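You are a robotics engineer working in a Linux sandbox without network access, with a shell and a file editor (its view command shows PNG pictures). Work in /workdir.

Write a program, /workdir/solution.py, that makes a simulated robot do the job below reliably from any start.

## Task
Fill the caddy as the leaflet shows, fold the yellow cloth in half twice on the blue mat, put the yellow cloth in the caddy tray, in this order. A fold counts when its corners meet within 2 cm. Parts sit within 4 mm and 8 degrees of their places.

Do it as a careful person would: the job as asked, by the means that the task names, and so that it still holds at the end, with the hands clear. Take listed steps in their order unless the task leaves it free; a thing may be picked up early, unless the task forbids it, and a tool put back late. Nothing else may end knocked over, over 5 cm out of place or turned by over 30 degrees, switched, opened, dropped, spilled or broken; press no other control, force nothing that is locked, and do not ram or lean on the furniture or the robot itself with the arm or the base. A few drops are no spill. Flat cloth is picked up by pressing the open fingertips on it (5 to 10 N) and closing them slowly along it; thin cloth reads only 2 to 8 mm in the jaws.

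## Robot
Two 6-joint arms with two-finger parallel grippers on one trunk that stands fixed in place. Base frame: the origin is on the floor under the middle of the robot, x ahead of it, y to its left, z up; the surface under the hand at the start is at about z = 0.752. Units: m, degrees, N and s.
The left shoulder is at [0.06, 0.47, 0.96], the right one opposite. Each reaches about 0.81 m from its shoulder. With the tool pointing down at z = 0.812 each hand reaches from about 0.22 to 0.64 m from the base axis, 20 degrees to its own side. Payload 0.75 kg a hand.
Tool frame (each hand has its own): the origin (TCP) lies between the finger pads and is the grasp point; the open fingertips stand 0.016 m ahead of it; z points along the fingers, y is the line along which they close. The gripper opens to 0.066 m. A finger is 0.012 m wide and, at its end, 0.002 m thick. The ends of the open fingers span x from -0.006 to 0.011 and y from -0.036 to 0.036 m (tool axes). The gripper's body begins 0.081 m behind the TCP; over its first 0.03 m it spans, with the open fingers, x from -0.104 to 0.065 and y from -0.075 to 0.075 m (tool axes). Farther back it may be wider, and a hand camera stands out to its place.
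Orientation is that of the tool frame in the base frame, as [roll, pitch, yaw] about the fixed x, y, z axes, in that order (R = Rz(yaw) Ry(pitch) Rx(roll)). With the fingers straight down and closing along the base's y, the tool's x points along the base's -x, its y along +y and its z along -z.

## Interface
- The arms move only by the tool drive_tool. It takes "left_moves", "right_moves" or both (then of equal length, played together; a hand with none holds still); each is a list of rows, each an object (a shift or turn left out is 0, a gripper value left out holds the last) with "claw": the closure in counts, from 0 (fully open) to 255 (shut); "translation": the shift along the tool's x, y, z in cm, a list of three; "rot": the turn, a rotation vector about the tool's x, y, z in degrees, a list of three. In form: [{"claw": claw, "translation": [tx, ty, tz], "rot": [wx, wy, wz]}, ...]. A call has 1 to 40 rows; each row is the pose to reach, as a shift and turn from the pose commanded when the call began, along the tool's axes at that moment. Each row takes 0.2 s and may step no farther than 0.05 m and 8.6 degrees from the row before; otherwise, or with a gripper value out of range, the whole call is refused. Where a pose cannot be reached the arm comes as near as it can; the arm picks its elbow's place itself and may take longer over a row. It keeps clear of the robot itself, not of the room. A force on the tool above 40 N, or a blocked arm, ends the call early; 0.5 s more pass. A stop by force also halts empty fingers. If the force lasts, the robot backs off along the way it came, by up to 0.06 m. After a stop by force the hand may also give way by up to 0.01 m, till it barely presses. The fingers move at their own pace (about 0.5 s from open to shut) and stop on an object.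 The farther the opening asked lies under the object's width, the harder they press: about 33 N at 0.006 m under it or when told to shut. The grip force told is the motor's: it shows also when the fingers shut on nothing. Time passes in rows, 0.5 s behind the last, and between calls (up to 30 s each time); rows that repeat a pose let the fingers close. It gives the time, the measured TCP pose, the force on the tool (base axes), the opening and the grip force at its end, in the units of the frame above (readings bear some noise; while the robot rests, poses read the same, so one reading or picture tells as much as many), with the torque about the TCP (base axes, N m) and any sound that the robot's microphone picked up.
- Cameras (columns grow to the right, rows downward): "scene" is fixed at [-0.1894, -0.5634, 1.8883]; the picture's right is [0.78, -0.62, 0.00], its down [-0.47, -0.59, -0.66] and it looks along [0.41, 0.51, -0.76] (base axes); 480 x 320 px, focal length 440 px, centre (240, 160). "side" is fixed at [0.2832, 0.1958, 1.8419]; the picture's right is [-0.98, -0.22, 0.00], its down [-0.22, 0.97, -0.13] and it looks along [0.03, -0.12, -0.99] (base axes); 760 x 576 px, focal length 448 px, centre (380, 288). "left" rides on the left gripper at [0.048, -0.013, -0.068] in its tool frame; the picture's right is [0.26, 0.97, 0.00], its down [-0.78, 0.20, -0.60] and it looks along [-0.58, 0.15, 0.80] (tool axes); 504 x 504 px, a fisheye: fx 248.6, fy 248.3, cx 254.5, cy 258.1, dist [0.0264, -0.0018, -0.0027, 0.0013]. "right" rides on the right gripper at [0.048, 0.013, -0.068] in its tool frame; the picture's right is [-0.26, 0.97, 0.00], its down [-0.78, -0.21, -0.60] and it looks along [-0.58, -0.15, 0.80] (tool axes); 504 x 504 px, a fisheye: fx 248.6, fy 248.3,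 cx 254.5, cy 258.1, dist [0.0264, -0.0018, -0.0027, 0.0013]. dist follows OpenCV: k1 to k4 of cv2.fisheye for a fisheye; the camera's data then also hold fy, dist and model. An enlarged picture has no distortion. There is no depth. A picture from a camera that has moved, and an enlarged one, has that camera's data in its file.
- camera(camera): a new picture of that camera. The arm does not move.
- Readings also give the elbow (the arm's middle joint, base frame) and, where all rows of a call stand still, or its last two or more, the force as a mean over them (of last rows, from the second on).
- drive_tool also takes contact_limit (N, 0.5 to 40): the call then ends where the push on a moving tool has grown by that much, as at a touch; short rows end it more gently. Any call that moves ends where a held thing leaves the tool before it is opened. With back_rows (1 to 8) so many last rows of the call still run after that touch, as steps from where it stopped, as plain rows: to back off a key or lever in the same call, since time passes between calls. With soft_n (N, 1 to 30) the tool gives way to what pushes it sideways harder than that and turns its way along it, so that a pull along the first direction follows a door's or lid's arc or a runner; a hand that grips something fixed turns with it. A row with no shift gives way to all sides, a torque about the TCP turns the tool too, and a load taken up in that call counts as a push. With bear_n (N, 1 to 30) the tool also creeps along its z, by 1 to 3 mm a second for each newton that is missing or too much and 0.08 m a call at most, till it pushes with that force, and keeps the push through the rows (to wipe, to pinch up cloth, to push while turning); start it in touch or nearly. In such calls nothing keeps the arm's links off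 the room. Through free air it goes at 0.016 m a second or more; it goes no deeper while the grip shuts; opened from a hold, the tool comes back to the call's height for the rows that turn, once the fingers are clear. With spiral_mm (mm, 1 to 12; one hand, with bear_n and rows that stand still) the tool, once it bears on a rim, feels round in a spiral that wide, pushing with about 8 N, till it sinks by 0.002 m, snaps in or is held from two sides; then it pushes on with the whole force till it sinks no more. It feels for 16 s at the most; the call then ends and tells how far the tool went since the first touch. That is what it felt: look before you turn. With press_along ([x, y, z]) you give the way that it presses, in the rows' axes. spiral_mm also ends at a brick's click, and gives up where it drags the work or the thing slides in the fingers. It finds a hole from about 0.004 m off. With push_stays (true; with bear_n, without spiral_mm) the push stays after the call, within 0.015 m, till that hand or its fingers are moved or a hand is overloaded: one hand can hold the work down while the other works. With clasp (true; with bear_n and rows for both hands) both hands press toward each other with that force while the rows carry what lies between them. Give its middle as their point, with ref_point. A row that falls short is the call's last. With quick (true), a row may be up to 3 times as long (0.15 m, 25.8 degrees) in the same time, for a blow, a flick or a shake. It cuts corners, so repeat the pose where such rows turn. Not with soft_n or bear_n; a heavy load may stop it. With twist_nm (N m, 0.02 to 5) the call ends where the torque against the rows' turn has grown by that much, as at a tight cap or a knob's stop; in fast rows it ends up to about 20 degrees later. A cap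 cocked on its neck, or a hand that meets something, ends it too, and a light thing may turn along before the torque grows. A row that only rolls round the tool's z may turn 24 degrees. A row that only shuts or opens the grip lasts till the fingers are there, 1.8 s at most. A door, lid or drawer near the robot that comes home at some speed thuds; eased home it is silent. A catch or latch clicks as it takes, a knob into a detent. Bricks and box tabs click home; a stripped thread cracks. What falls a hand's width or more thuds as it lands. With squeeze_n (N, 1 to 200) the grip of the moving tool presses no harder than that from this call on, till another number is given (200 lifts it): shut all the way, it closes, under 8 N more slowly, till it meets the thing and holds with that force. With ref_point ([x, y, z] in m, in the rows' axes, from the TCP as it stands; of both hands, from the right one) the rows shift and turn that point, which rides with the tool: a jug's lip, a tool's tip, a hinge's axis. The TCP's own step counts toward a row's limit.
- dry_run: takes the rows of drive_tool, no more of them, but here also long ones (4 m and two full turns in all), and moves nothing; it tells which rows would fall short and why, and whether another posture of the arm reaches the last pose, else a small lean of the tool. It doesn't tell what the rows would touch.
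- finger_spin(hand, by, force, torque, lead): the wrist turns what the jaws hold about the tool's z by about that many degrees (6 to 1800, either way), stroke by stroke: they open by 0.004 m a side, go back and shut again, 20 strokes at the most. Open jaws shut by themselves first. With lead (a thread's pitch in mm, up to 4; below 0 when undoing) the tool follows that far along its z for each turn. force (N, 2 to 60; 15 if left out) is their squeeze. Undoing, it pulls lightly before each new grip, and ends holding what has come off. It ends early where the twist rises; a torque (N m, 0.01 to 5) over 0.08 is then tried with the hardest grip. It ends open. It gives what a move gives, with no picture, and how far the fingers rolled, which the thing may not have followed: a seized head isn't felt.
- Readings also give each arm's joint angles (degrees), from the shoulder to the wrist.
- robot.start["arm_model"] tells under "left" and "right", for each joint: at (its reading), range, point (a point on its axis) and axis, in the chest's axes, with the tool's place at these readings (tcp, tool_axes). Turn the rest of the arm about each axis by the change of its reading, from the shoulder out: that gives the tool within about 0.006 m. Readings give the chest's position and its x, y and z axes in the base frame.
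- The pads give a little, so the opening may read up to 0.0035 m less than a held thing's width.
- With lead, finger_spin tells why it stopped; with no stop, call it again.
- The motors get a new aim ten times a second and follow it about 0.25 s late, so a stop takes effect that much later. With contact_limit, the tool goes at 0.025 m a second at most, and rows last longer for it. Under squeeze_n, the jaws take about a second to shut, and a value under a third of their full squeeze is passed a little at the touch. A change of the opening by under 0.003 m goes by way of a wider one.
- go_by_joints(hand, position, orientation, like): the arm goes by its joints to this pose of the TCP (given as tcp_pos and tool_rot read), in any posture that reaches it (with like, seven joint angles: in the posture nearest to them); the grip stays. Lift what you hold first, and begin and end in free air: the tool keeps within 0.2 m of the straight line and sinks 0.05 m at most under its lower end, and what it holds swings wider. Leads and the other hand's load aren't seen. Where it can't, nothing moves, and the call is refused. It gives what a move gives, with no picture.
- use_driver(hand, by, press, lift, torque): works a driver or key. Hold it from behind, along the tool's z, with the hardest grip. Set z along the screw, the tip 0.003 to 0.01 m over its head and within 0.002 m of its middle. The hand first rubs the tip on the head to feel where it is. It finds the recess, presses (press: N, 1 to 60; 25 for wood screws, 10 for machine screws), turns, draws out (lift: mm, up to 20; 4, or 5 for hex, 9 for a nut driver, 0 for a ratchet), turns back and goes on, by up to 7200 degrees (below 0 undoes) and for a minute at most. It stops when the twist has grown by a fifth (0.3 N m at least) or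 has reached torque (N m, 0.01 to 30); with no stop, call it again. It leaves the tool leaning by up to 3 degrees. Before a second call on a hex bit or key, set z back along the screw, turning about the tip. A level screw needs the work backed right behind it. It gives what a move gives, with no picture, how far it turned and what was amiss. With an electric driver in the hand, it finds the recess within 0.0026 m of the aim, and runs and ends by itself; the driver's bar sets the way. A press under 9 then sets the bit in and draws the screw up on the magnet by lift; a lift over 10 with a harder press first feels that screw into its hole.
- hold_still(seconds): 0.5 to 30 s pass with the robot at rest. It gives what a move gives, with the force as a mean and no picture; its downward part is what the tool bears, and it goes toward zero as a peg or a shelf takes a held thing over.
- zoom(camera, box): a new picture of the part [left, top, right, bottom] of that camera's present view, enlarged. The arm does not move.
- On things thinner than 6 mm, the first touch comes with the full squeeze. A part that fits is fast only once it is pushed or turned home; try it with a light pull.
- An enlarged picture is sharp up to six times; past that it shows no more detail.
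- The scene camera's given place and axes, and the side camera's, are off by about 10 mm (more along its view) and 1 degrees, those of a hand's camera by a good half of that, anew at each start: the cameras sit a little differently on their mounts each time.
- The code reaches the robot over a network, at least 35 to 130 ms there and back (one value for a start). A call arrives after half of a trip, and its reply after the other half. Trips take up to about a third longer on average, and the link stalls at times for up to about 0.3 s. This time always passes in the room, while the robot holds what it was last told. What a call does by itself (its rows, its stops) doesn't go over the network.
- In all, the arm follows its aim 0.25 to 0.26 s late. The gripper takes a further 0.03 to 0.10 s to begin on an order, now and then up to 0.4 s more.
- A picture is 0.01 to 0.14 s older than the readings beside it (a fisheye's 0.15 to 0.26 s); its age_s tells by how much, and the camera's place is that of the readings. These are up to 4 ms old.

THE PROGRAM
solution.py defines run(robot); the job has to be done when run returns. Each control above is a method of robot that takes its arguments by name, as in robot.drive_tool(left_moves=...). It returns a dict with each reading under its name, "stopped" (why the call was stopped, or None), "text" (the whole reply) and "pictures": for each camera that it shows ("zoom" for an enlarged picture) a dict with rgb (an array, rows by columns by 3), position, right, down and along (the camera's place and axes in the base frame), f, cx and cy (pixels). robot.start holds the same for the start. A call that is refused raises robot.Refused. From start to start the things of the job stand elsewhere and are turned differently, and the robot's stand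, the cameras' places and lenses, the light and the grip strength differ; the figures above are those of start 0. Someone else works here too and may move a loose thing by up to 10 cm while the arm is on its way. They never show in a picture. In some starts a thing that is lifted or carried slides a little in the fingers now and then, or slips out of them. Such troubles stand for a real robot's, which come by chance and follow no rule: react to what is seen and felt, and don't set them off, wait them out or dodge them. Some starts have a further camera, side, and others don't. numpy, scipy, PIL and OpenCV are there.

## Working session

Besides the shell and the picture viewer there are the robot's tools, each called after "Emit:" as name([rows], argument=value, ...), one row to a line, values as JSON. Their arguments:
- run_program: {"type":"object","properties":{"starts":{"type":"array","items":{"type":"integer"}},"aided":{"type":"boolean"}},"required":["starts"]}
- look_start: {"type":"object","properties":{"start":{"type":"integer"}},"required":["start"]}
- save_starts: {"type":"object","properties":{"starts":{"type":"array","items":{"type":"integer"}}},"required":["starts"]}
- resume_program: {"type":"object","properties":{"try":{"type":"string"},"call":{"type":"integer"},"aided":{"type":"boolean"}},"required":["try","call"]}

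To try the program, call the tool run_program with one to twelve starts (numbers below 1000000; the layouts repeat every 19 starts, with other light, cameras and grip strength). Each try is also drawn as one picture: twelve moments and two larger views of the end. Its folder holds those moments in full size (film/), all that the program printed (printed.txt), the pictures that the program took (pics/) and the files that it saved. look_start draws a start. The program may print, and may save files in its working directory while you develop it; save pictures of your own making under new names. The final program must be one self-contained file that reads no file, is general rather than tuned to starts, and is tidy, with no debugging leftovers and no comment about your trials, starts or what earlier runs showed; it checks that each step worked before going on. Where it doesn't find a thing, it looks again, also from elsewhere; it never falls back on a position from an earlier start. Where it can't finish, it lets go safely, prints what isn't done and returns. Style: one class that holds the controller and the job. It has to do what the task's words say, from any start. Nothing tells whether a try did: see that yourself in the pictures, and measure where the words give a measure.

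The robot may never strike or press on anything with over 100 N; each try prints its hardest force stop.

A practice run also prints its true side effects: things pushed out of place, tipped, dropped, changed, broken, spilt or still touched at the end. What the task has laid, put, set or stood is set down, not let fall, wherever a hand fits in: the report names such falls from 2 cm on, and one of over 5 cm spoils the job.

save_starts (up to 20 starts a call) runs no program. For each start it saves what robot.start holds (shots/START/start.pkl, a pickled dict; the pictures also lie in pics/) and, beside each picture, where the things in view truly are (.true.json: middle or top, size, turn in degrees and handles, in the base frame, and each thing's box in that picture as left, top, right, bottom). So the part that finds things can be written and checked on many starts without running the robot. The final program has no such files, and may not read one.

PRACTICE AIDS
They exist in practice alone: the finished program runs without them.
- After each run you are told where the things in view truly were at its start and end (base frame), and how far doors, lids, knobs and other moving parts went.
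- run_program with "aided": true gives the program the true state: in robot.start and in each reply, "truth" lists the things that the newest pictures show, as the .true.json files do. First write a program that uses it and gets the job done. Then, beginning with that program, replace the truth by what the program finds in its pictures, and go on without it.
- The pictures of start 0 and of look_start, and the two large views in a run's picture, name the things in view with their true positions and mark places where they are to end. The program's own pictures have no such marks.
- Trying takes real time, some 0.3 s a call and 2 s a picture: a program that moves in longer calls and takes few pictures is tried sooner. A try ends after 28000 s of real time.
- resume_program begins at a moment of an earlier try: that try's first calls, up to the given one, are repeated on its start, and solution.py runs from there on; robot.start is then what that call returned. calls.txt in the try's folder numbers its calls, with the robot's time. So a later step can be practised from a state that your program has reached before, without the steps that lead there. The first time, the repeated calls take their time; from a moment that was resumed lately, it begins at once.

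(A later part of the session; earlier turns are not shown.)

```bash
cd /workdir && wc -l src/*.py && cat src/i_fold.py
```

```text
    44 src/a_head.py
   238 src/b_geo.py
   306 src/c_shapes.py
   317 src/d_arm.py
    57 src/e_setup.py
   162 src/f_cloth.py
   376 src/g_items.py
   155 src/h_spread.py
   242 src/i_fold.py
    20 src/z_run.py
  1917 total

    # Folding the cloth

    def near_ends(self, picture, rim, attempt):
        """The places of two tips on the cloth's near side, one for each hand, after bringing them within reach; or None."""
        ends = [rim[np.argmax(rim @ along(way))] for way in (150, -150)]
        if rim[:, 0].min() < -0.21:
            self.poor_rounds = 2
        if self.poor_rounds < 2 and self.reach("right", ends[1]) > 0.62 and self.reach("left", ends[1]) < 0.6:
            self.draw_out(ends[1], along(-125), self.near_right())
            picture, rim = self.find_cloth()
            ends = [rim[np.argmax(rim @ along(way))] for way in (150, -150)]
        if self.poor_rounds < 2 and ends[0][1] - ends[1][1] > 0.12 and max(map(self.reach, HANDS, ends)) < 0.62:
            return ends
        self.poor_rounds = 0
        return self.spread(picture, rim, attempt)

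    def take_ends(self, ends):
        """Take one tip of the cloth into each hand, the left one making room for the right; gives the tips as they lay."""
        left = self.take_tip("left", ends[0], along(140), -135)
        apart = self.tip("left")[:2] - ends[1]
        if left and np.linalg.norm(apart) < 0.235:
            self.carry({"left": [(at(ends[1] + 0.245 * unit(apart), 0.81), -140)]}, pace=0.02, rest=1)
        right = left and self.take_tip("right", ends[1], along(-140), 135)
        if not right:
            raise RuntimeError("a corner of the cloth could not be taken")
        return left, right

    def fold_once(self, ends):
        """Draw the cloth out flat by two tips and, if all four corners are flat, fold it; tells if it came to that."""
        self.poor_rounds += 1
        held, y = self.take_ends(ends), self.fold_line()
        span = self.stretch(y, CORNER_SPAN)
        self.trail(y, span, 0.28, 0.1)
        self.carry(self.pair(y, span, (0.055, 0.857, 100), (0.01, 0.862, 110)), pace=0.02, rest=2)
        tips = [tip_near(self.look(hand), np.array([-0.14, y + SIDE[hand] * CLOTH_SIDE / 2]), along(135 * SIDE[hand]), 0.2)
                for hand in HANDS]
        self.trailing = held, tips
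        astray = max(flaw(tips), *(abs(tip.xy[0] + 0.145) / 0.035 for tip in tips))
        if astray < 1.8:
            self.poor_rounds, self.good_rounds = 0, self.good_rounds + 1
        if max(flaw(held), astray) > min(0.8 + 0.15 * self.good_rounds, 2):
            self.lay_down(y, span)
            return False
        self.lay_on(held, tips)
        return True

    def lay_on(self, held, tips):
        """Lay the two held corners on the two that lie on the mat."""
        turn = heading(tips[0].xy - tips[1].xy) - 90
        inward = {hand: along(turn - 45 * SIDE[hand]) for hand in HANDS}
        allowance = 0.006 * along(turn) + 0.004 * along(turn + 90)
        goals = {hand: (at(tip.xy + allowance + corner.tab * inward[hand], MAT_TOP + 0.008), turn - 135 * SIDE[hand])
                 for hand, corner, tip in zip(HANDS, held, tips)}
        self.carry({hand: [(goal + at(back * along(turn), height), yaw + SIDE[hand] * short) for back, height, short in (
            (0.07, 0.06, 10), (0.025, 0.022, 0), (0, 0, 0))] for hand, (goal, yaw) in goals.items()}, pace=0.018, rest=1)
        self.settle({hand: self.tip_pose(hand, *goal) for hand, goal in goals.items()}, 0.0015)
        self.release({hand: -0.025 * way for hand, way in inward.items()}, 0.022, -0.002)
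        self.lowest, self.ledge = [tip.xy - 0.004 * inward[hand] for hand, tip in zip(HANDS, tips)], np.zeros(2)
        self.cloth_at = (tips[0].xy + tips[1].xy) / 2 + CLOTH_SIDE / 4 * along(turn)

    def look_at_layers(self, hand, corner, outs, layers):
        """Look closely at a corner of the folded cloth, whose sides face two ways; gives what layer_corners does."""
        middle = corner - 0.018 * outs.sum(0)
        self.look_at(hand, middle, 0.18, 0)
        picture = self.close_up(hand, at(middle, MAT_TOP), 0.07)
        corner = tip_near(picture, corner, outs.sum(0), 0.05).xy
        return layer_corners(picture, corner, outs, ground(corner, self.caddy) + 0.002 * layers)

    def even_corner(self, hand, corner, outs, layers, lowest, short, within):
        """Slide the top layer until it ends a little short of the lowest one at a corner; gives how far apart the layers end."""
        self.make_room(hand)
        square = layers == 4
        for strokes in range(5):
            outer, top, askew = self.look_at_layers(hand, corner, outs, layers)
            if lowest is None:
                lowest = outer - self.ledge @ outs
            elif np.linalg.norm(outer - lowest) > 0.035:
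                return np.inf
            elif strokes == 0:
                # The lowest layer's corner, seen before the fold, may now be hidden under the others.
                beyond = np.maximum(outs @ (outer - lowest), 0)
                lowest = outer - beyond * ((outs @ (outer - top) < 0.002) | (beyond > 0.012) | square) @ outs
            if not square:
                top = top + outs @ (outer - top) * (outs @ (outer - lowest) > 0.012) @ outs
            shift = lowest - np.asarray(short) @ outs - top
            if np.linalg.norm(shift) > 0.055:
                return np.inf
            if strokes == 4 or np.linalg.norm(shift) < within + 0.001 * strokes and (strokes or not square):
                break
            self.stroke(hand, top, -unit(outs.sum(0)), shift, layers)
        self.ledge = np.maximum(outs @ (outer - lowest), 0) * square
        return max(np.linalg.norm(top - lowest) + 0.003, np.linalg.norm(outer - top), np.linalg.norm(outer - lowest),
                   0.7 * askew * square)

    def even_strip(self, corners):
        """Even the layers at both ends of the cloth that is folded once; gives its corners if they then meet, else None."""
        left, right = facing(corners)[:2]
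        neat = (self.even_corner("left", corners[0], left, 2, self.lowest[0], (0, -0.003), 0.008) < 0.017
                and self.even_corner("right", corners[1], right, 2, self.lowest[1], (0, 0.006), 0.006) < 0.018)
        return corners if neat else None

    def even_square(self, corners):
        """Even the layers of the cloth that is folded twice; gives its corners if they then meet and it lies flat, else None."""
        hand, (near, _, _, far) = HANDS[int(corners[0, 1] < -0.1)], facing(corners)
        for _ in range(2):
            if self.even_corner(hand, corners[0], near, 4, self.lowest, (0.003, 0.004), 0.006) > 0.018:
                break
            picture, rim = self.find_cloth(0.3)
            corners, z = four_corners(rim), ground(rim.mean(0), self.caddy) + 0.005
            picture = self.close_up(picture["camera"], at(rim.mean(0), MAT_TOP), 0.11)
            outer, top, _ = layer_corners(picture, corners[3], far, z)
            self.measured = creased(picture, corners, z), outer - top
            if np.linalg.norm(outer - top) < 0.02:
                return None if creased(picture, corners, z) else corners
            self.stroke(hand, top - 0.02 * far[0], -far[1], (far[1] @ (outer - top) - 0.004) * far[1], 4)
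        return None

    def find_side(self, hand, ends, side):
        """A close picture of the folded cloth's left or right side, with the near and the far end of that side."""
        self.make_room(hand)
        yaw, picture = heading(ends[1] - ends[0]), self.look_at(hand, ends.mean(0), 0.2, 0)
        return picture, *(tip_near(picture, xy, along(yaw + SIDE[side] * turn), 0.06).xy for xy, turn in zip(ends, (135, 45)))

    def take_side(self, hand, ends, way, bite, stack):
        """Scoop up the right side of the folded cloth some way from its near end; gives that end and the side's heading."""
        picture, near, far = self.find_side(hand, ends, "right")
        yaw = heading(far - near)
        spot, out = near + way * along(yaw), along(yaw - 90)
        rim = (cloth_outline(picture) - spot) @ np.array([along(yaw), out]).T
        spot = spot + out * rim[(np.abs(rim) < [0.008, 0.03]).all(1), 1].max(initial=-0.01)
        if not self.scoop(hand, spot, -out, yaw, bite, stack):
            raise RuntimeError("the side of the folded cloth could not be taken")
        return near, yaw

    def turning_path(self, end, last):
        """The left hand's poses that turn the strip's end over to a place and heading, the wrist leading."""
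        start, first, path = self.tip("left")[:2], self.yaw("left"), []
        tilt = np.degrees(np.arcsin(self.pose("left")[1][:2, 2] @ along(first)))
        for share, height, lean, most in TURN_OVER:
            yaw = first + share * (last - first)
            path.append(self.leaned("left", at(start + share * (end - start), MAT_TOP + height),
                                    rot(np.radians(-lean) * at(along(yaw), 0)) @ frame(yaw, min(tilt, most))))
        return path

    def fold_again(self, corners):
        """Lay the strip's right end on its left one, unless a layer stays behind; tells if it did."""
        way, bite, stack = self.grips[self.regrips % len(self.grips)]
        self.regrips += 1
        _, near, far = self.find_side("left", corners[[0, 3]], "left")
        corner, first = self.take_side("left", corners[1:3], way, bite, stack)
        last, back, both = heading(far - near), [raised(self.pose("left"), -0.01)], 0.0018 < self.gap("left") < 0.0065
        onward = along(last + 90)
        path = self.turning_path(near + (way - 0.004) * along(last) - (bite - 0.004) * onward, last)
        if both:
            self.carry_poses({"left": path[:2]}, pace=0.02)
            bared = corner + 0.02 * along(first) + 0.017 * along(first + 90) + disc(0.018, 0.004)
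            both, back = on_cloth(self.look_from_right(), bared).mean() < 0.15, path[:1] + back
        if not both:
            self.follow({"left": back}, pace=0.015)
            self.release({"left": -0.03 * onward}, 0.024, 0)
            return False
        self.carry_poses({"left": path[2:-1]}, pace=0.02, rest=2)
        self.look("left")
        self.carry_poses({"left": path[-1:]}, pace=0.01, rest=1)
        self.settle({"left": path[-1]}, 0.002, 2)
        self.release({"left": bite * onward}, 0.014, 0.001)
        self.cloth_at, self.lowest = (near + far) / 2 - CLOTH_SIDE / 4 * onward, near + 0.002 * along(last + 135)
        return True

    def draw_folded(self, hand, corners, middle, last, stations=()):
        """Draw the folded cloth by its closed side to a place and heading, by way of stations: how far beyond it and how high."""
        bite, onward, self.lowest = self.stow_bite, along(last - 90), None
        first = self.take_side(hand, corners[1:3], CLOTH_SIDE / 4, bite, 0.006)[1]
        start, axes, tab = self.tip(hand), self.pose(hand)[1], bite - 0.008 - self.slip
        way = [(start + at(0.005 * along(first - 90), 0.008), axes)]
        way += [(at(middle + ahead * onward, z), rot(UP * np.radians(last - first)) @ axes)
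                for ahead, z in (*stations, (0.07 - tab, 0.778), (0.08 - tab, 0.767))
                if ahead > min((start[:2] - middle) @ onward + 0.01, 0.01)]
        self.carry_poses({hand: [self.leaned(hand, *step) for step in way]}, pace=0.015, rest=1)
        self.release({hand: (tab + 0.008) * onward}, 0.024, 0.007)
        self.cloth_at = middle

    def draw_in(self, corners):
        """Draw the folded cloth to the middle of the mat, where the right hand reaches it."""
        if self.lowest is not None:
            outs = facing(corners)[0]
            self.ledge = np.maximum(outs @ (self.look_at_layers("left", corners[0], outs, 4)[0] - self.lowest), 0)
        pull = 1.2 * (self.reach("right", corners[1:3].mean(0)) - 0.572) * along(-90)
        self.draw_folded("left", corners, corners.mean(0) + pull, heading(corners[2] - corners[1]))

    def tray(self):
        """The middle of the tray's floor and the caddy's heading."""
        origin, axes = self.caddy
        return origin[:2] + axes[:2, :2] @ TRAY_MIDDLE, heading(axes[:, 0])

    def in_tray(self, corners):
        middle, yaw = self.tray()
        return np.abs((corners - middle) @ along([yaw, yaw + 90])).max() < 0.1

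    def stow(self, corners):
        """Draw the folded cloth over the tray's rim onto its floor."""
        self.locate_caddy()
        self.draw_folded("right", corners, *self.tray(), ((-0.165, 0.777), (-0.125, 0.805), (-0.06, 0.805), (0, 0.795)))

    def next_cloth_step(self, attempt):
        """Look at the cloth and do what it needs next; tells if it lies folded twice in the tray."""
        picture, rim = self.find_cloth(0.3 if self.folds else 0.38)
        if not self.folds:
            ends = self.near_ends(picture, rim, attempt)
            self.folds, self.regrips = int(bool(ends) and self.fold_once(ends)), 0
            return False
        corners = folded_corners(rim, self.folds) if self.regrips < 7 else None
        if corners is not None and self.folds == 2 and self.reach("right", corners[1:3].mean(0)) > 0.6:
            self.draw_in(corners)
            return False
        if corners is not None:
            corners = self.even_strip(corners) if self.folds == 1 else self.even_square(corners)
        if corners is None:
            self.folds = 0
            self.fetch(picture, rim, attempt)
        elif self.folds == 1:
            self.folds += self.fold_again(corners)
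        elif self.in_tray(corners):
            return True
        else:
            self.stow(corners)
        return False

    def fold_and_stow(self):
        """Work on the cloth step by step until it lies folded twice in the tray; a spoilt fold is opened and made anew."""
        end, attempt = self.now["time_s"] + CLOTH_SECONDS, 0
        while self.now["time_s"] < end + 400 * bool(self.folds):
            try:
                if self.next_cloth_step(attempt):
                    return
            except (RuntimeError, self.robot.Refused) as trouble:
                print(trouble)
                self.poor_rounds += 1
                self.put_cloth_down()
            attempt += 1
        raise RuntimeError("the cloth does not lie folded twice in the tray")
```

```bash
cd /workdir && cat dev/mock2.py && cat dev/e38.py && cat dev/build.sh && cat dev/cl4.py && cat src/z_run.py
```

```text
from mock import *
for k,v in dict(attempts=7,lead=0.004,balked=[],ledge=np.zeros(2),grips=[(0.062,0.027,0.0028)],letting=(0.01,0.008),
  arc=[(.1,.04,30,5),(.3,.075,55,5),(.5,.095,65,12),(.75,.058,58,17),(.9,.028,48,17),(1,.016,42,17)]).items():
    if not hasattr(CaddyJob,k): setattr(CaddyJob,k,v)
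class M2(Mock):
    robot=SimpleNamespace(Refused=KeyError);off=0
    def drive(s,paths,*a,**k):
        r=super().drive(paths,*a,**k);s.low('apart',hands_apart(s.pose('left'),s.pose('right')))
        for h,P in paths.items():
            for q in P:
                s.low('limit',np.degrees(np.min([q-s.arm[h].limits[:,0],s.arm[h].limits[:,1]-q]))/1000);p,A,_=s.true_pose(h,q)
                s.low('body',min((p+A@[x,y,-0.081])[2] for x,y in((-0.104,0.035),(0.065,0.035),(0.025,0.075),(-0.025,0.075)) for y in(y,-y))-MAT_TOP-0.012)
        return r
    def draw_out(s,xy,away,goal):
        super().draw_out(xy,away,goal);w=55 if goal[1]<0.05 else -30;B=goal-0.016*along(w);s.poly=B+np.array([[0,0],0.29*along(w-22),0.36*along(w),0.16*along(w+45)]) if xy[1]>0.2 or w>0 else np.array([B,B+0.29*along(-56),[0.1,0.0],[0.04,0.2]])
    def low(s,k,v):
        if v<s.worst.get(k,(9e9,))[0]: s.worst[k]=(round(float(v),3),'.'.join(dict.fromkeys(f.name for f in traceback.extract_stack()[2:-1] if f.name not in('drive','play','follow','follow_apart','carry_poses','<genexpr>'))))
    def fold_once(s,e):
        r=super().fold_once(e);y=s.fold_line()+s.off;s.poly=rect(-0.142,0.003 if r else 0.085,y-0.145,y+0.145,s.skew);return r
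    def fold_again(s,c):
        r=super().fold_again(c)
        if r: s.poly=np.array([c[0],(c[0]+c[1])/2,(c[2]+c[3])/2,c[3]])
        return r
    def take_side(s,h,e,l,*a):
        r=super().take_side(h,e,l,*a);l=4 if l==CLOTH_SIDE/4 else 2;s.calls=getattr(s,'calls',0)+1
        if s.__class__.__name__=='M2': print('   take',h,l,r and round(r),'tilt',int(np.degrees(np.arccos(-s.pose(h)[1][2,2]))),'yaw',round(s.yaw(h)),end=';')
        if l==2: s.now[h+'_finger_gap']=0.0017 if s.calls==1 else 0.003
        return r
    def look_at_layers(s,*a):
        o,t,k=super().look_at_layers(*a);s.looks=getattr(s,'looks',0)+1;return o,t+(s.looks%2)*np.array([0.006,-0.01]),k
    def locate_caddy(s):
        s.make_room('right');return s.look_at('right',np.array([-0.03,-0.27]),0.38,40)
    def draw_folded(s,h,c,m,*a):
        super().draw_folded(h,c,m,*a);s.poly=rect(m[0]-0.0725,m[0]+0.0725,m[1]-0.0725,m[1]+0.0725)
    def hanging_length(s):
        s.move("right",np.array([-0.17,-0.36,0.92]),frame(70,20),rest=2,gap=FULL_GAP);T=s.shoulder('right')[:2]+[0.31,0.44];s.poly=T+np.array([[0,0],0.07*along(30),0.3*along(65),0.3*along(80),0.07*along(115)]);return s.drop
    def trail(s,y,span,drop,end):
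        CaddyJob.trail(s,y,span,drop,end);s.poly=np.array([[-0.08,y],[0.05,y-0.17],[0.05,y+0.17]]) if drop<0.25 else rect(end-0.242,end+0.05,y+s.off-0.145,y+s.off+0.145,s.skew)
    def put_cloth_down(s):
        print("  in",[f.name for f in traceback.extract_tb(sys.exc_info()[2])][:5]);super().put_cloth_down()
if __name__=='__main__':
  for shift,drop,skew,off in(((0,0),0.36,-4,-0.025),((0,0),0.36,4,0.025),((0,0.05),0.4,-4,0),((-0.05,-0.05),0.3,5,-0.015),((-0.05,0.05),0.39,0,0.015)):
    for what in 'fs'[:int(os.environ.get('W',2))]:
      j=M2(np.array(shift));j.robot=M2.robot;j.drop=drop;j.skew=skew;j.off=off;j.cloth_at=np.array([0.05,0.3])
      try:
        j.poly=np.array([[0,0.376],[0.008,0.272],[0.193,0.209],[0.197,0.414]])
        if what=='f': j.fold_and_stow()
        else: j.poor_rounds=j.good_rounds=0;j.fold_once(j.spread(*j.find_cloth(),0))
        print('ok',what,round(j.t),round(j.fold_line(),3))
      except Exception as e: print("FAIL",e,[f.name for f in traceback.extract_tb(sys.exc_info()[2])][:6])
      print(shift,{k:v for k,v in j.worst.items() if v[0]<dict(room=0.004,apart=0.02,J6=12,J7=25,limit=0.012).get(k,0.003)})

import re
def print(*a): say('ERR',*[str(x)[:200] for x in a])
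CaddyJob.attempts=24;CaddyJob.slip=0;CaddyJob.slips=[];CaddyJob.order=None
traced('scoop',lambda j,r,h,xy,u,*a:(r,mm(xy).round().tolist(),round(heading(u)),'tilt',int(np.degrees(np.arccos(-j.pose(h)[1][2,2]))),j.gap(h),j.now[h+'_gripper_force'],'slip',mm(j.slips).round().astype(int).tolist(),a[1:]))
traced('stretch',lambda j,r,*a:(int(mm(r)),int(mm(j.span()))));traced('hanging_length',lambda j,r,*a:int(mm(r)))
traced('fold_once',lambda j,r,*a:(r,[(mm(t.xy).round().astype(int).tolist(),int(t.angle)) for t in j.trailing[1]],'held',[int(t.angle) for t in j.trailing[0]],[round(float(flaw(t)),1) for t in j.trailing]))
traced('folded',lambda j,r,*a:(r is not None,mm(j.measured[0]).round().tolist(),float(mm(j.measured[1]))))
traced('fetch');traced('even_corner',lambda j,r,*a:int(mm(min(r,0.999))));traced('stroke',lambda j,r,h,c,u,s,l:mm(s).round().astype(int).tolist())
def rel(j,tag,fresh=False):
    if fresh and j.truth: C=np.array(j.truth['yellow cloth']['own_corners'])-j.origin()
    elif fresh: return
    else: C=cl(j,tag=tag)
    if j.order is None or C is None: return
    C=C[j.order];f=lambda v:'(%d,%d,%d)'%tuple(mm(v).round())
    if abs(C[0,1]-C[3,1])>0.15: say('REL',tag,'L',f(C[1]-C[0]),'R',f(C[2]-C[3]))
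    else: say('REL',tag,*[f(c-C[0]) for c in C[1:]],'max',int(mm(np.linalg.norm(C[:,None]-C,axis=-1).max())))
    return C
def after(name,fn):
    base=getattr(Dbg,name)
    def f(j,*a,**k):
        r=base(j,*a,**k);fn(j,tag=name);return r
    setattr(Dbg,name,f)
for n in('draw_out','spread','fold_once','put_cloth_down'): after(n,cl)
for n in('fold_again','draw_folded'): after(n,rel)
_lo=Dbg.lay_on
def lo(j,*a):
    C=cl(j,tag='_lay')
    if C is not None:
        k=np.argsort(C[:,2]);b=k[:2][np.argsort(-C[k[:2],1])];t=k[2:][np.argsort(-C[k[2:],1])];j.order=[b[0],t[0],t[1],b[1]]
    _lo(j,*a)
Dbg.lay_on=lo
def peek(j,tag,h):
    j.close_up(h,j.tip(h),0.085);say('%6.1f peek %s -> 0 p%d'%(j.now['time_s'],tag,len(j.pics)-1))
_re=Dbg.release
def re_(j,*a,**k):
    w=traceback.extract_stack()[-2].name;h=list(a[0])[0]
    if w in('fold_again','draw_folded'): peek(j,'end%d'%(2 if w=='fold_again' else 4),h);C=rel(j,'_held',True);say('TIP',mm(j.tip(h)),None if C is None else mm(C[0]))
    _re(j,*a,**k)
Dbg.release=re_
_ll=Dbg.look_at_layers
def ll(j,hand,corner,outs,layers):
    r=_ll(j,hand,corner,outs,layers);n=len(j.pics)-1;tag='one' if layers==2 else 'raw';j.pics[n]['corners']=rel(j,tag,True)
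    say('%6.1f shots %s -> 0 p%d'%(j.now['time_s'],tag,n));say('SEEN',hand[0],mm(outs@(r[0]-r[1])).round().astype(int).tolist(),int(mm(r[2])));return r
Dbg.look_at_layers=ll
_fo=Dbg.folded
def fo(j,picture,rim,folds):
    j.close_up(j.pics[-1]['camera'],at(rim.mean(0),MAT_TOP),0.2/folds+0.01);say('%6.1f peek whole%d -> 0 p%d'%(j.now['time_s'],folds,len(j.pics)-1))
    return _fo(j,picture,rim,folds)
Dbg.folded=fo
_ts=Dbg.take_side
def ts(j,h,ends,way,*a):
    r=_ts(j,h,ends,way,*a);peek(j,'grip%d'%(4 if way==CLOTH_SIDE/4 else 2),h);rel(j,'_grip',True);return r
Dbg.take_side=ts
_lk=Dbg.look
def lk(j,*a):
    r=_lk(j,*a)
    if traceback.extract_stack()[-2].name=='fold_again': say('%6.1f peek pre -> 0 p%d'%(j.now['time_s'],len(j.pics)-1))
    return r
Dbg.look=lk
STARTS=[272,273,274,275,276,277,278,279,280,281,282,283]
ARCS={'A':[(.1,.04,30,5),(.3,.075,55,5),(.5,.095,65,12),(.75,.058,58,17),(.9,.028,48,17),(1,.016,42,17)],
 'B':[(.1,.04,20,5),(.3,.075,35,5),(.5,.095,42,5),(.75,.058,42,12),(.9,.028,34,17),(1,.016,28,17)]}
def variants(j):
    m=re.search(r'start(\d+)',os.getcwd());n=int(m.group(1));k=STARTS.index(n) if n in STARTS else n%12
    w=[0.05,0.062,0.072][k%3];s=0.0028;j.grips=[(w,0.027,s),(w+0.005,0.028,s+0.0007),(w-0.005,0.03,s+0.0007)];j.lead=0.004
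    a='AB'[k//3%2];j.arc=ARCS[a];j.letting=[(0.01,0.008),(0.014,0.001)][k//6]
    say('VARIANT',n,'way',w,a,j.letting)
def experiment(j):
    if not j.placed:
        j.get_ready();j.fill_caddy();j.park(*HANDS);j.checkpoint('filled');j.dump();os.rename('log.pkl','items.pkl');del j.pics[:]
    variants(j);cl(j,tag='start');j.fold_and_stow();j.park(*HANDS);rel(j,'end')
    if j.now['time_s']-j.t0<200:
        j.fetch(*j.find_cloth(),0);j.fold_and_stow();rel(j,'end')
_fc=Dbg.find_cloth
def fc(j,*a):
    j.t0=getattr(j,'t0',j.now['time_s'])
    if j.now['time_s']-j.t0>(640 if a and a[0]<0.35 else 400): raise TimeoutError
    return _fc(j,*a)
Dbg.find_cloth=fc
#!/bin/bash
# usage: build.sh experiment.py ...
cd /workdir; cat $(ls src/*.py | grep -v z_run) dev/dbg.py "$@" > solution.py; mkdir -p /tmp/chk; cd /tmp/chk; python3 -c "import runpy;runpy.run_path('/workdir/solution.py');print('LOAD OK')"
python3 /workdir/dev/lint.py
def cl(j,c=(0.0,0.06),half=0.28,tag='',keep=False):
    j.top(c,half)
    if not keep: j.pics.pop()
    if not j.truth: return
    c=j.truth['yellow cloth'];C=np.array(c['own_corners'])-j.origin();D=np.linalg.norm(C[:,None]-C,axis=-1)
    say('  cloth',tag,mm(C).round().astype(int).tolist(),'d',mm(D[np.triu_indices(4,1)]).round().astype(int).tolist(),c['lies_open'],c['top_z']);return C


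    # The whole job

    def work(self):
        """Do the steps in their order, end with the hands clear, and print what is not done."""
        steps = [("getting ready", self.get_ready), ("filling the caddy", self.fill_caddy),
                 ("folding the cloth and putting it in the tray", self.fold_and_stow)]
        while steps:
            try:
                steps[0][1]()
            except (RuntimeError, self.robot.Refused) as trouble:
                print(f"{trouble}; not done: {', '.join(name for name, _ in steps)}")
                break
            del steps[0]
        with suppress(RuntimeError, self.robot.Refused):
            self.put_cloth_down()


def run(robot):
    CaddyJob(robot).work()
```

```bash
cd /workdir && cat src/a_head.py src/d_arm.py
```

```text
"""Fill the cleaning caddy, fold the yellow cloth twice on the mat and put it in the tray.

All positions are in the mat's frame: the origin lies under the middle of the mat, x points away
from the robot, y to its left and z is the height above the floor. The hand cameras see the mat's
edges, and from them each arm learns how its true pose differs from its readings.
"""
from contextlib import suppress
from types import SimpleNamespace

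import cv2
import numpy as np
from scipy import ndimage
from scipy.optimize import least_squares
from scipy.spatial.transform import Rotation

HANDS = ("left", "right")
SIDE = {"left": 1, "right": -1}
JOINTS = [0, 1, 3, 4, 5, 6]
UP = np.array([0.0, 0.0, 1.0])

TABLE_TOP, MAT_TOP, MAT_HALF, MAT_ROUND = 0.750, 0.752, 0.184, 0.0155
CLOTH_SIDE, SEEN_SIDE, CORNER_SPAN, LEAST_SPAN = 0.29, 0.284, 0.272, 0.227
CLOTH_SECONDS = 900
LAYER, GRIP_GAP = 0.002, 0.0005
FULL_GAP, TIP_AHEAD, TIP_CORNER = 0.066, 0.016, 0.0058
WRIST_BEHIND, WRIST_REACH, ARM_LENGTH, ELBOW_OFFSET, TRUNK_ROOM = 0.2, 0.575, 0.606, 0.197, 0.235

# The second fold: share of the way, height, lean of the hand and its greatest forward tilt, with which
# the wrist does not yet come into line with the forearm.
TURN_OVER = ((0.1, 0.04, 30, 5), (0.3, 0.075, 55, 5), (0.5, 0.095, 65, 12), (0.75, 0.058, 58, 17),
             (0.9, 0.028, 48, 17), (1, 0.016, 42, 17))

# The middle of a hand camera's free view, in the tool's axes.
SIGHT = np.array([-0.2, 0.0, 1.0])

# Stiffness of each joint in N m per radian, and half the band in which it sticks.
STIFFNESS = np.array([43, 265, 227, 10.4, 37, 10.4])
FRICTION = np.radians([0.22, 0.62, 0.38, 0.10, 0.08, 0.22])

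# Prior of an arm's pose error: joint zeros, base shift and tilt, tool shift and tilt, outward shift.
ERROR_MEAN = np.r_[np.zeros(8), -0.002, np.zeros(4), -0.002, 0, 0, -0.0023]
ERROR_SPREAD = np.r_[np.radians([3, 0.3, 0.7, 2.2, 1.3, 2.2]), 0.025, 0.025, 0.003, np.radians([0.3, 0.3]),
                     0.002, 0.002, 0.0012, np.radians([0.4, 0.4]), 0.0008]


class CaddyJob:
    """The controller of the two arms and the job that it does with them."""

    def __init__(self, robot):
        self.robot = robot
        self.now = robot.start
        self.to_mat = (np.eye(3), np.zeros(3))
        self.arm = {hand: self.new_arm(hand) for hand in HANDS}
        self.seen, self.placed, self.balked, self.caddy, self.grasp = {}, [], [], None, None
        self.heap, self.cloth_at = np.zeros((0, 3)), np.array([0.05, 0.3])
        self.folds = self.poor_rounds = self.good_rounds = self.regrips = 0
        self.slip, self.lowest, self.ledge = 0.0, None, np.zeros(2)
        self.take(robot.start)

    # Arm model

    def new_arm(self, hand):
        model, chest = self.now["arm_model"][hand], np.array(self.now["chest position"])
        position, axes = self.reading(hand)
        camera = self.now["pictures"][hand]
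        eye = axes.T @ (camera["position"] - position)
        angles = np.radians(model["at"])[JOINTS]
        return SimpleNamespace(
            zero=angles, axes=unit(np.array(model["axis"])[JOINTS]),
            points=np.array(model["point"])[JOINTS] + chest, tcp=np.array(model["tcp"]) + chest,
            frame=Rotation.from_matrix(np.transpose(model["tool_axes"])).as_matrix(),
            limits=np.radians(model["range"])[JOINTS], q=angles, slack=np.zeros(6),
            error=ERROR_MEAN.copy(), doubt=np.diag(ERROR_SPREAD ** 2),
            view=camera, gain=np.float32(1), eye_read=eye, eye=eye, eye_axes=axes.T @ self.camera_axes(camera))

    @staticmethod
    def camera_axes(picture):
        return Rotation.from_matrix(np.stack([picture[k] for k in ("right", "down", "along")], 1)).as_matrix()

    def reading(self, hand):
        axes = Rotation.from_euler("xyz", self.now[hand + "_tool_rot"], degrees=True).as_matrix()
        return np.array(self.now[hand + "_tcp_pos"]), axes

    def forward(self, hand, q):
        """Tool position, axes and Jacobian in the base frame, as the motors would read them."""
        arm = self.arm[hand]
        turn, shift = np.eye(3), np.zeros(3)
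        axes, points = np.zeros((6, 3)), np.zeros((6, 3))
        for k in range(6):
            axes[k], points[k] = turn @ arm.axes[k], turn @ arm.points[k] + shift
            step = rot(axes[k] * (q[k] - arm.zero[k]))
            turn, shift = step @ turn, step @ (shift - points[k]) + points[k]
        position = turn @ arm.tcp + shift
        return position, turn @ arm.frame, np.r_[np.cross(axes, position - points).T, axes.T]

    def expected(self, hand, q):
        """Pose without errors in the mat's frame, its Jacobian, and how the error terms move it."""
        position, axes, jacobian = self.forward(hand, q)
        turn, shift = self.to_mat
        lever, axes, none = turn @ (position - self.arm[hand].points[1]), turn @ axes, np.zeros((3, 3))
        jacobian = np.r_[turn @ jacobian[:3], turn @ jacobian[3:]]
        terms = np.c_[jacobian, np.r_[np.eye(3), none], np.r_[np.cross(np.eye(3), lever).T, np.eye(3)][:, :2],
                      np.r_[axes, none], np.r_[none, axes][:, :2],
                      np.r_[unit((lever - WRIST_BEHIND * axes[:, 2])[:2]), np.zeros(4)]]
        return turn @ position + shift, axes, jacobian, terms

    def true_pose(self, hand, q):
        position, axes, jacobian, terms = self.expected(hand, q)
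        twist = terms @ self.arm[hand].error
        return position + twist[:3], rot(twist[3:]) @ axes, jacobian

    def pose(self, hand):
        """Best knowledge of where the tool truly is."""
        return self.true_pose(hand, self.arm[hand].q)[:2]

    @staticmethod
    def solve(model, position, axes, q):
        """Joint angles at which a model takes a pose, and by how much it misses."""
        for _ in range(25):
            here, held, jacobian = model(q)
            miss = np.r_[position - here, turn_of(axes @ held.T)]
            if np.abs(miss).max() < 3e-5:
                break
            q = q + np.clip(np.linalg.solve(jacobian.T @ jacobian + 1e-5 * np.eye(6), jacobian.T @ miss), -0.4, 0.4)
        return q, np.abs(miss).max()

    def shoulder(self, hand):
        return self.to_mat[0] @ self.arm[hand].points[1] + self.to_mat[1] + self.arm[hand].error[6:9]

    def outward(self, hand, point):
        """Heading from the shoulder to a point."""
        return heading(point[:2] - self.shoulder(hand)[:2])

    def reach(self, hand, point):
        """Level distance from the shoulder to a point."""
        return np.linalg.norm(point[:2] - self.shoulder(hand)[:2])

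    def lean(self, hand, point, toward=None, most=60):
        """The least tilt towards a heading with which the tool reaches a point, or None."""
        toward = self.outward(hand, point) if toward is None else toward
        for tilt in range(0, most + 1):
            if np.linalg.norm(point - WRIST_BEHIND * frame(toward, tilt)[:, 2] - self.shoulder(hand)) < WRIST_REACH:
                return tilt
        return None

    def note(self, hand, position, axes, guess):
        """Follow a new reading of the tool's pose."""
        self.arm[hand].q = self.solve(lambda q: self.forward(hand, q), position, axes, guess)[0]

    def take(self, reply):
        self.now = reply
        for hand in HANDS:
            self.note(hand, *self.reading(hand), np.radians(reply[hand + "_joint angles"])[JOINTS])

    def gap(self, hand):
        return self.now[hand + "_finger_gap"]

    # Motion

    def aim(self, hand, q, slack):
        """The pose to command so that the joints come to rest at q against sag and friction."""
        position, axes, _ = self.forward(hand, q)
        stretch = np.linalg.norm((position - 0.12 * axes[:, 2] - self.arm[hand].points[1])[:2]) - 0.45
        sag = np.radians([0, -1.1 - 3.5 * stretch, -0.3, 0, -0.2, 0])
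        return self.forward(hand, q + sag + slack)[:2]

    def joint_path(self, hand, poses, q=None):
        """Joint angles for each of a row of true poses."""
        arm = self.arm[hand]
        path = [arm.q if q is None else q]
        for position, axes in poses:
            q, miss = self.solve(lambda angles: self.true_pose(hand, angles), position, axes, path[-1])
            if miss > 0.002 or (q < arm.limits[:, 0] + 0.02).any() or (q > arm.limits[:, 1] - 0.02).any():
                raise RuntimeError(f"the {hand} hand cannot reach {np.round(position, 3)}")
            path.append(q)
        return path[1:]

    def spaced(self, paths, pace):
        """Poses along straight lines through the hands' way points, one per row, eased at the ends."""
        points = {hand: [self.pose(hand)] + list(path) for hand, path in paths.items()}
        costs = np.max([[max(np.linalg.norm(b[0] - a[0]) / pace,
                             np.degrees(np.linalg.norm(turn_of(b[1] @ a[1].T))) / min(6.5, 220 * pace), 1e-6)
                         for a, b in zip(path, path[1:])] for path in points.values()], 0)
        weights = np.ones(int(costs.sum()) + 2)
        weights[[0, -1]] = 0.5
        marks = np.interp(np.cumsum(weights) / weights.sum() * costs.sum(), np.r_[0, np.cumsum(costs)],
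                          np.arange(len(costs) + 1))
        result = {hand: [] for hand in paths}
        for hand, path in points.items():
            for mark in marks:
                k = min(int(mark), len(costs) - 1)
                (a, first), (b, second), share = path[k], path[k + 1], mark - k
                result[hand].append((a + share * (b - a), rot(share * turn_of(second @ first.T)) @ first))
        return result

    def drive(self, paths, gaps=None, pushes=None, **options):
        """One call through rows of joint angles, openings and downward pushes; tells if it ran to its end."""
        plans, moves = {}, {}
        for hand, path in paths.items():
            arm = self.arm[hand]
            origin, axes = self.aim(hand, arm.q, arm.slack)
            slack, rows = np.clip(arm.slack, -FRICTION, FRICTION), []
            for k, (before, q) in enumerate(zip([arm.q] + path, path)):
                slack = np.clip(slack + 8 * (q - before), -FRICTION, FRICTION)
                push = 0 if pushes is None else pushes[k]
                load = (push if np.ndim(push) else -push * UP) @ self.forward(hand, q)[2][:3] / STIFFNESS
                position, turned = self.aim(hand, q, slack + load)
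                rows.append({"translation": (100 * axes.T @ (position - origin)).tolist(),
                             "rot": np.degrees(turn_of(axes.T @ turned)).tolist()})
                if gaps is not None:
                    rows[-1]["claw"] = claw(gaps[k])
            plans[hand], moves[hand + "_moves"] = (arm.q, path[-1], slack + load), rows
        self.take(self.robot.drive_tool(**moves, **options))
        short = self.now["stopped"] or any(np.linalg.norm(self.true_pose(hand, path[-1])[0] - self.pose(hand)[0]) > 0.03
                                           for hand, path in paths.items())
        for hand, (before, goal, slack) in plans.items():
            arm = self.arm[hand]
            sliding = np.abs(arm.q - before) > np.radians(0.15)
            if short:
                arm.slack = np.clip(slack, -FRICTION, FRICTION)
            elif pushes is not None:
                arm.slack = goal + slack - arm.q
            else:
                arm.slack = np.where(sliding, slack, np.clip(goal + slack - arm.q, -FRICTION, FRICTION))
        return not short

    def play(self, paths, rest=0, gap=None, **options):
        """Drive through joint paths of any length, then rest for some rows."""
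        paths = {hand: path + path[-1:] * rest for hand, path in paths.items()}
        return all(self.drive({hand: path[first:first + 40] for hand, path in paths.items()},
                              None if gap is None else [gap] * 40, **options)
                   for first in range(0, len(next(iter(paths.values()))), 40))

    def follow(self, paths, pace=0.035, **options):
        """Move one or both hands straight through way points; pace is the length of a row."""
        return self.play({hand: self.joint_path(hand, poses) for hand, poses in self.spaced(paths, pace).items()},
                         **options)

    def posture(self, hand, position, axes):
        """Joint angles for a pose with the forearm unrolled, the wrist bent up or down as needed."""
        wrist = position - WRIST_BEHIND * axes[:, 2] - self.shoulder(hand)
        span = min(np.linalg.norm(wrist), 0.6)
        rise, bend = np.arcsin(wrist[2] / np.linalg.norm(wrist)), np.arccos(span / ARM_LENGTH)
        pitch = np.arctan2(axes[2, 2], axes[:2, 2] @ unit(wrist[:2]))
        guess = np.array([np.radians(heading(wrist)) * self.arm[hand].axes[0, 2],
                          np.pi / 2 - ELBOW_OFFSET - rise - bend, 2 * bend + ELBOW_OFFSET, 0, rise - bend - pitch, 0])
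        return self.joint_path(hand, [(position, axes)], guess)[0]

    def move(self, hand, position, axes=None, **options):
        return self.follow({hand: [(position, self.pose(hand)[1] if axes is None else axes)]}, **options)

    def settle(self, goals, within=0.001, tries=3):
        """Correct what friction has left between the hands and their goals."""
        for _ in range(tries):
            off = {hand: [goal] for hand, goal in goals.items()
                   if np.linalg.norm(self.pose(hand)[0] - goal[0]) > within
                   or np.linalg.norm(turn_of(self.pose(hand)[1] @ goal[1].T)) > 10 * within}
            if not off:
                return
            self.follow(off, pace=0.01, rest=1)

    def jaws(self, hands, gap, rows=1, **options):
        """Take the fingers to an opening over so many rows, with the arms still."""
        moves = {hand + "_moves": [{"claw": claw(g)} for g in np.linspace(self.gap(hand), gap, rows + 1)[1:]]
                 for hand in hands}
        self.take(self.robot.drive_tool(**moves, **options))

    # Seeing

    def snap(self, camera, box=None):
        if box is None:
            picture = dict(self.robot.camera(camera=camera)["pictures"][camera])
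        else:
            picture = dict(self.robot.zoom(camera=camera, box=[int(round(b)) for b in box])["pictures"]["zoom"])
        picture.update(image=cv2.GaussianBlur(picture["rgb"].astype(np.float32), (0, 0), 0.8), camera=camera,
                       eye=np.array(picture["position"]), axes=self.camera_axes(picture))
        if camera in HANDS:
            arm = self.arm[camera]
            axes = picture["axes"] @ arm.eye_axes.T
            self.note(camera, picture["eye"] - axes @ arm.eye_read, axes, arm.q)
            picture["image"] *= arm.gain
            picture.update(gap=self.gap(camera), labels=colour_labels(picture["image"]))
            self.place_eye(picture, *self.pose(camera))
        return picture

    def place_eye(self, picture, position, axes):
        arm = self.arm[picture["camera"]]
        picture.update(eye=position + axes @ arm.eye, axes=axes @ arm.eye_axes, tool=(position, axes))

    def look(self, hand, box=None):
        """A picture from a hand whose pose has been corrected by the mat's edges in it."""
        picture = self.snap(hand, box)
        self.learn_pose(picture)
        return picture

    def learn_pose(self, picture):
        """Kalman update of an arm's pose error from the mat's edges."""
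        hand, edge = picture["camera"], mat_edge(picture["image"])
        arm = self.arm[hand]
        picture["edge_fit"] = 0.0
        if len(edge) < 60:
            return
        edge = edge[::len(edge) // 250 + 1]
        position, axes, _, terms = self.expected(hand, arm.q)
        prior = terms @ arm.error
        spread = terms @ arm.doubt @ terms.T + np.diag([3e-4] * 3 + [1e-3] * 3) ** 2
        root = np.linalg.cholesky(spread)
        seen = rays(picture, edge) @ picture["axes"]

        def misfit(x):
            twist = prior + root @ x
            self.place_eye(picture, position + twist[:3], rot(twist[3:]) @ axes)
            way = seen @ picture["axes"].T
            steep = np.maximum(-way[:, 2], 0.05)
            reach = (picture["eye"][2] - MAT_TOP) / steep
            off = box_distance(picture["eye"][:2] + way[:, :2] * reach[:, None], MAT_HALF, MAT_ROUND)
            return off / reach * np.sqrt(steep) * 250

        x, weight = np.zeros(6), np.sqrt(12 / len(edge)) / 0.15
        for scale in (30, 8, 2, 0.6):
            def residuals(y):
                off = misfit(y)
                return np.r_[weight * np.sign(off) * scale * np.sqrt(np.log1p((off / scale) ** 2)), y]
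            fit = least_squares(residuals, x, method="lm", max_nfev=120)
            x = fit.x
        picture["edge_fit"] = np.mean(np.abs(misfit(x)) < 0.8)
        picture["surprise"] = np.linalg.norm(x)
        if picture["edge_fit"] < 0.6 or picture["surprise"] > 9:
            picture["edge_fit"] = 0.0
            misfit(np.zeros(6))
            return
        gain = arm.doubt @ terms.T @ np.linalg.inv(spread)
        left_over = root @ np.linalg.inv(fit.jac.T @ fit.jac) @ root.T
        arm.error = arm.error + gain @ root @ x
        arm.doubt = arm.doubt - gain @ (spread - left_over) @ gain.T

    def learn_eye(self, hand):
        """Find the hand camera's true place from the two fingertips as seen against the mat."""
        arm = self.arm[hand]
        picture = self.snap(hand, [105, 100, 405, 400])
        image = picture["image"]
        red, _, blue = np.moveaxis(image * MAT_COLOUR / np.median(image[mat_mask(image)], 0), -1, 0)
        dark = opened((blue < 69) & (blue - red < 22) & (red - blue < 8))
        rows, columns = np.nonzero(sum(blobs(dark, 4000), np.zeros(dark.shape)))
        way = rays(picture, np.c_[columns, rows]) @ picture["tool"][1]
        slope = way[:, :2] / way[:, 2:]
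        ahead = np.array([TIP_CORNER, 0, TIP_AHEAD]) - arm.eye_read
        across = slope[:, 1] - ahead[1] / ahead[2]
        tips = []
        for side in (-1, 1):
            near = slope[(side * across > 0) & (slope[:, 0] < -0.15)]
            if not len(near):
                return False
            tips.append(near[np.argmax(near[:, 0] - side * near[:, 1])])
        depth = (self.gap(hand) + 0.0002) / (tips[1][1] - tips[0][1])
        eye = np.array([TIP_CORNER, 0, TIP_AHEAD]) - depth * np.r_[np.mean(tips, 0), 1]
        if np.linalg.norm(eye - arm.eye_read) > 0.035 or abs(tips[1][0] - tips[0][0]) > 0.04:
            return False
        arm.eye = eye
        return True
```

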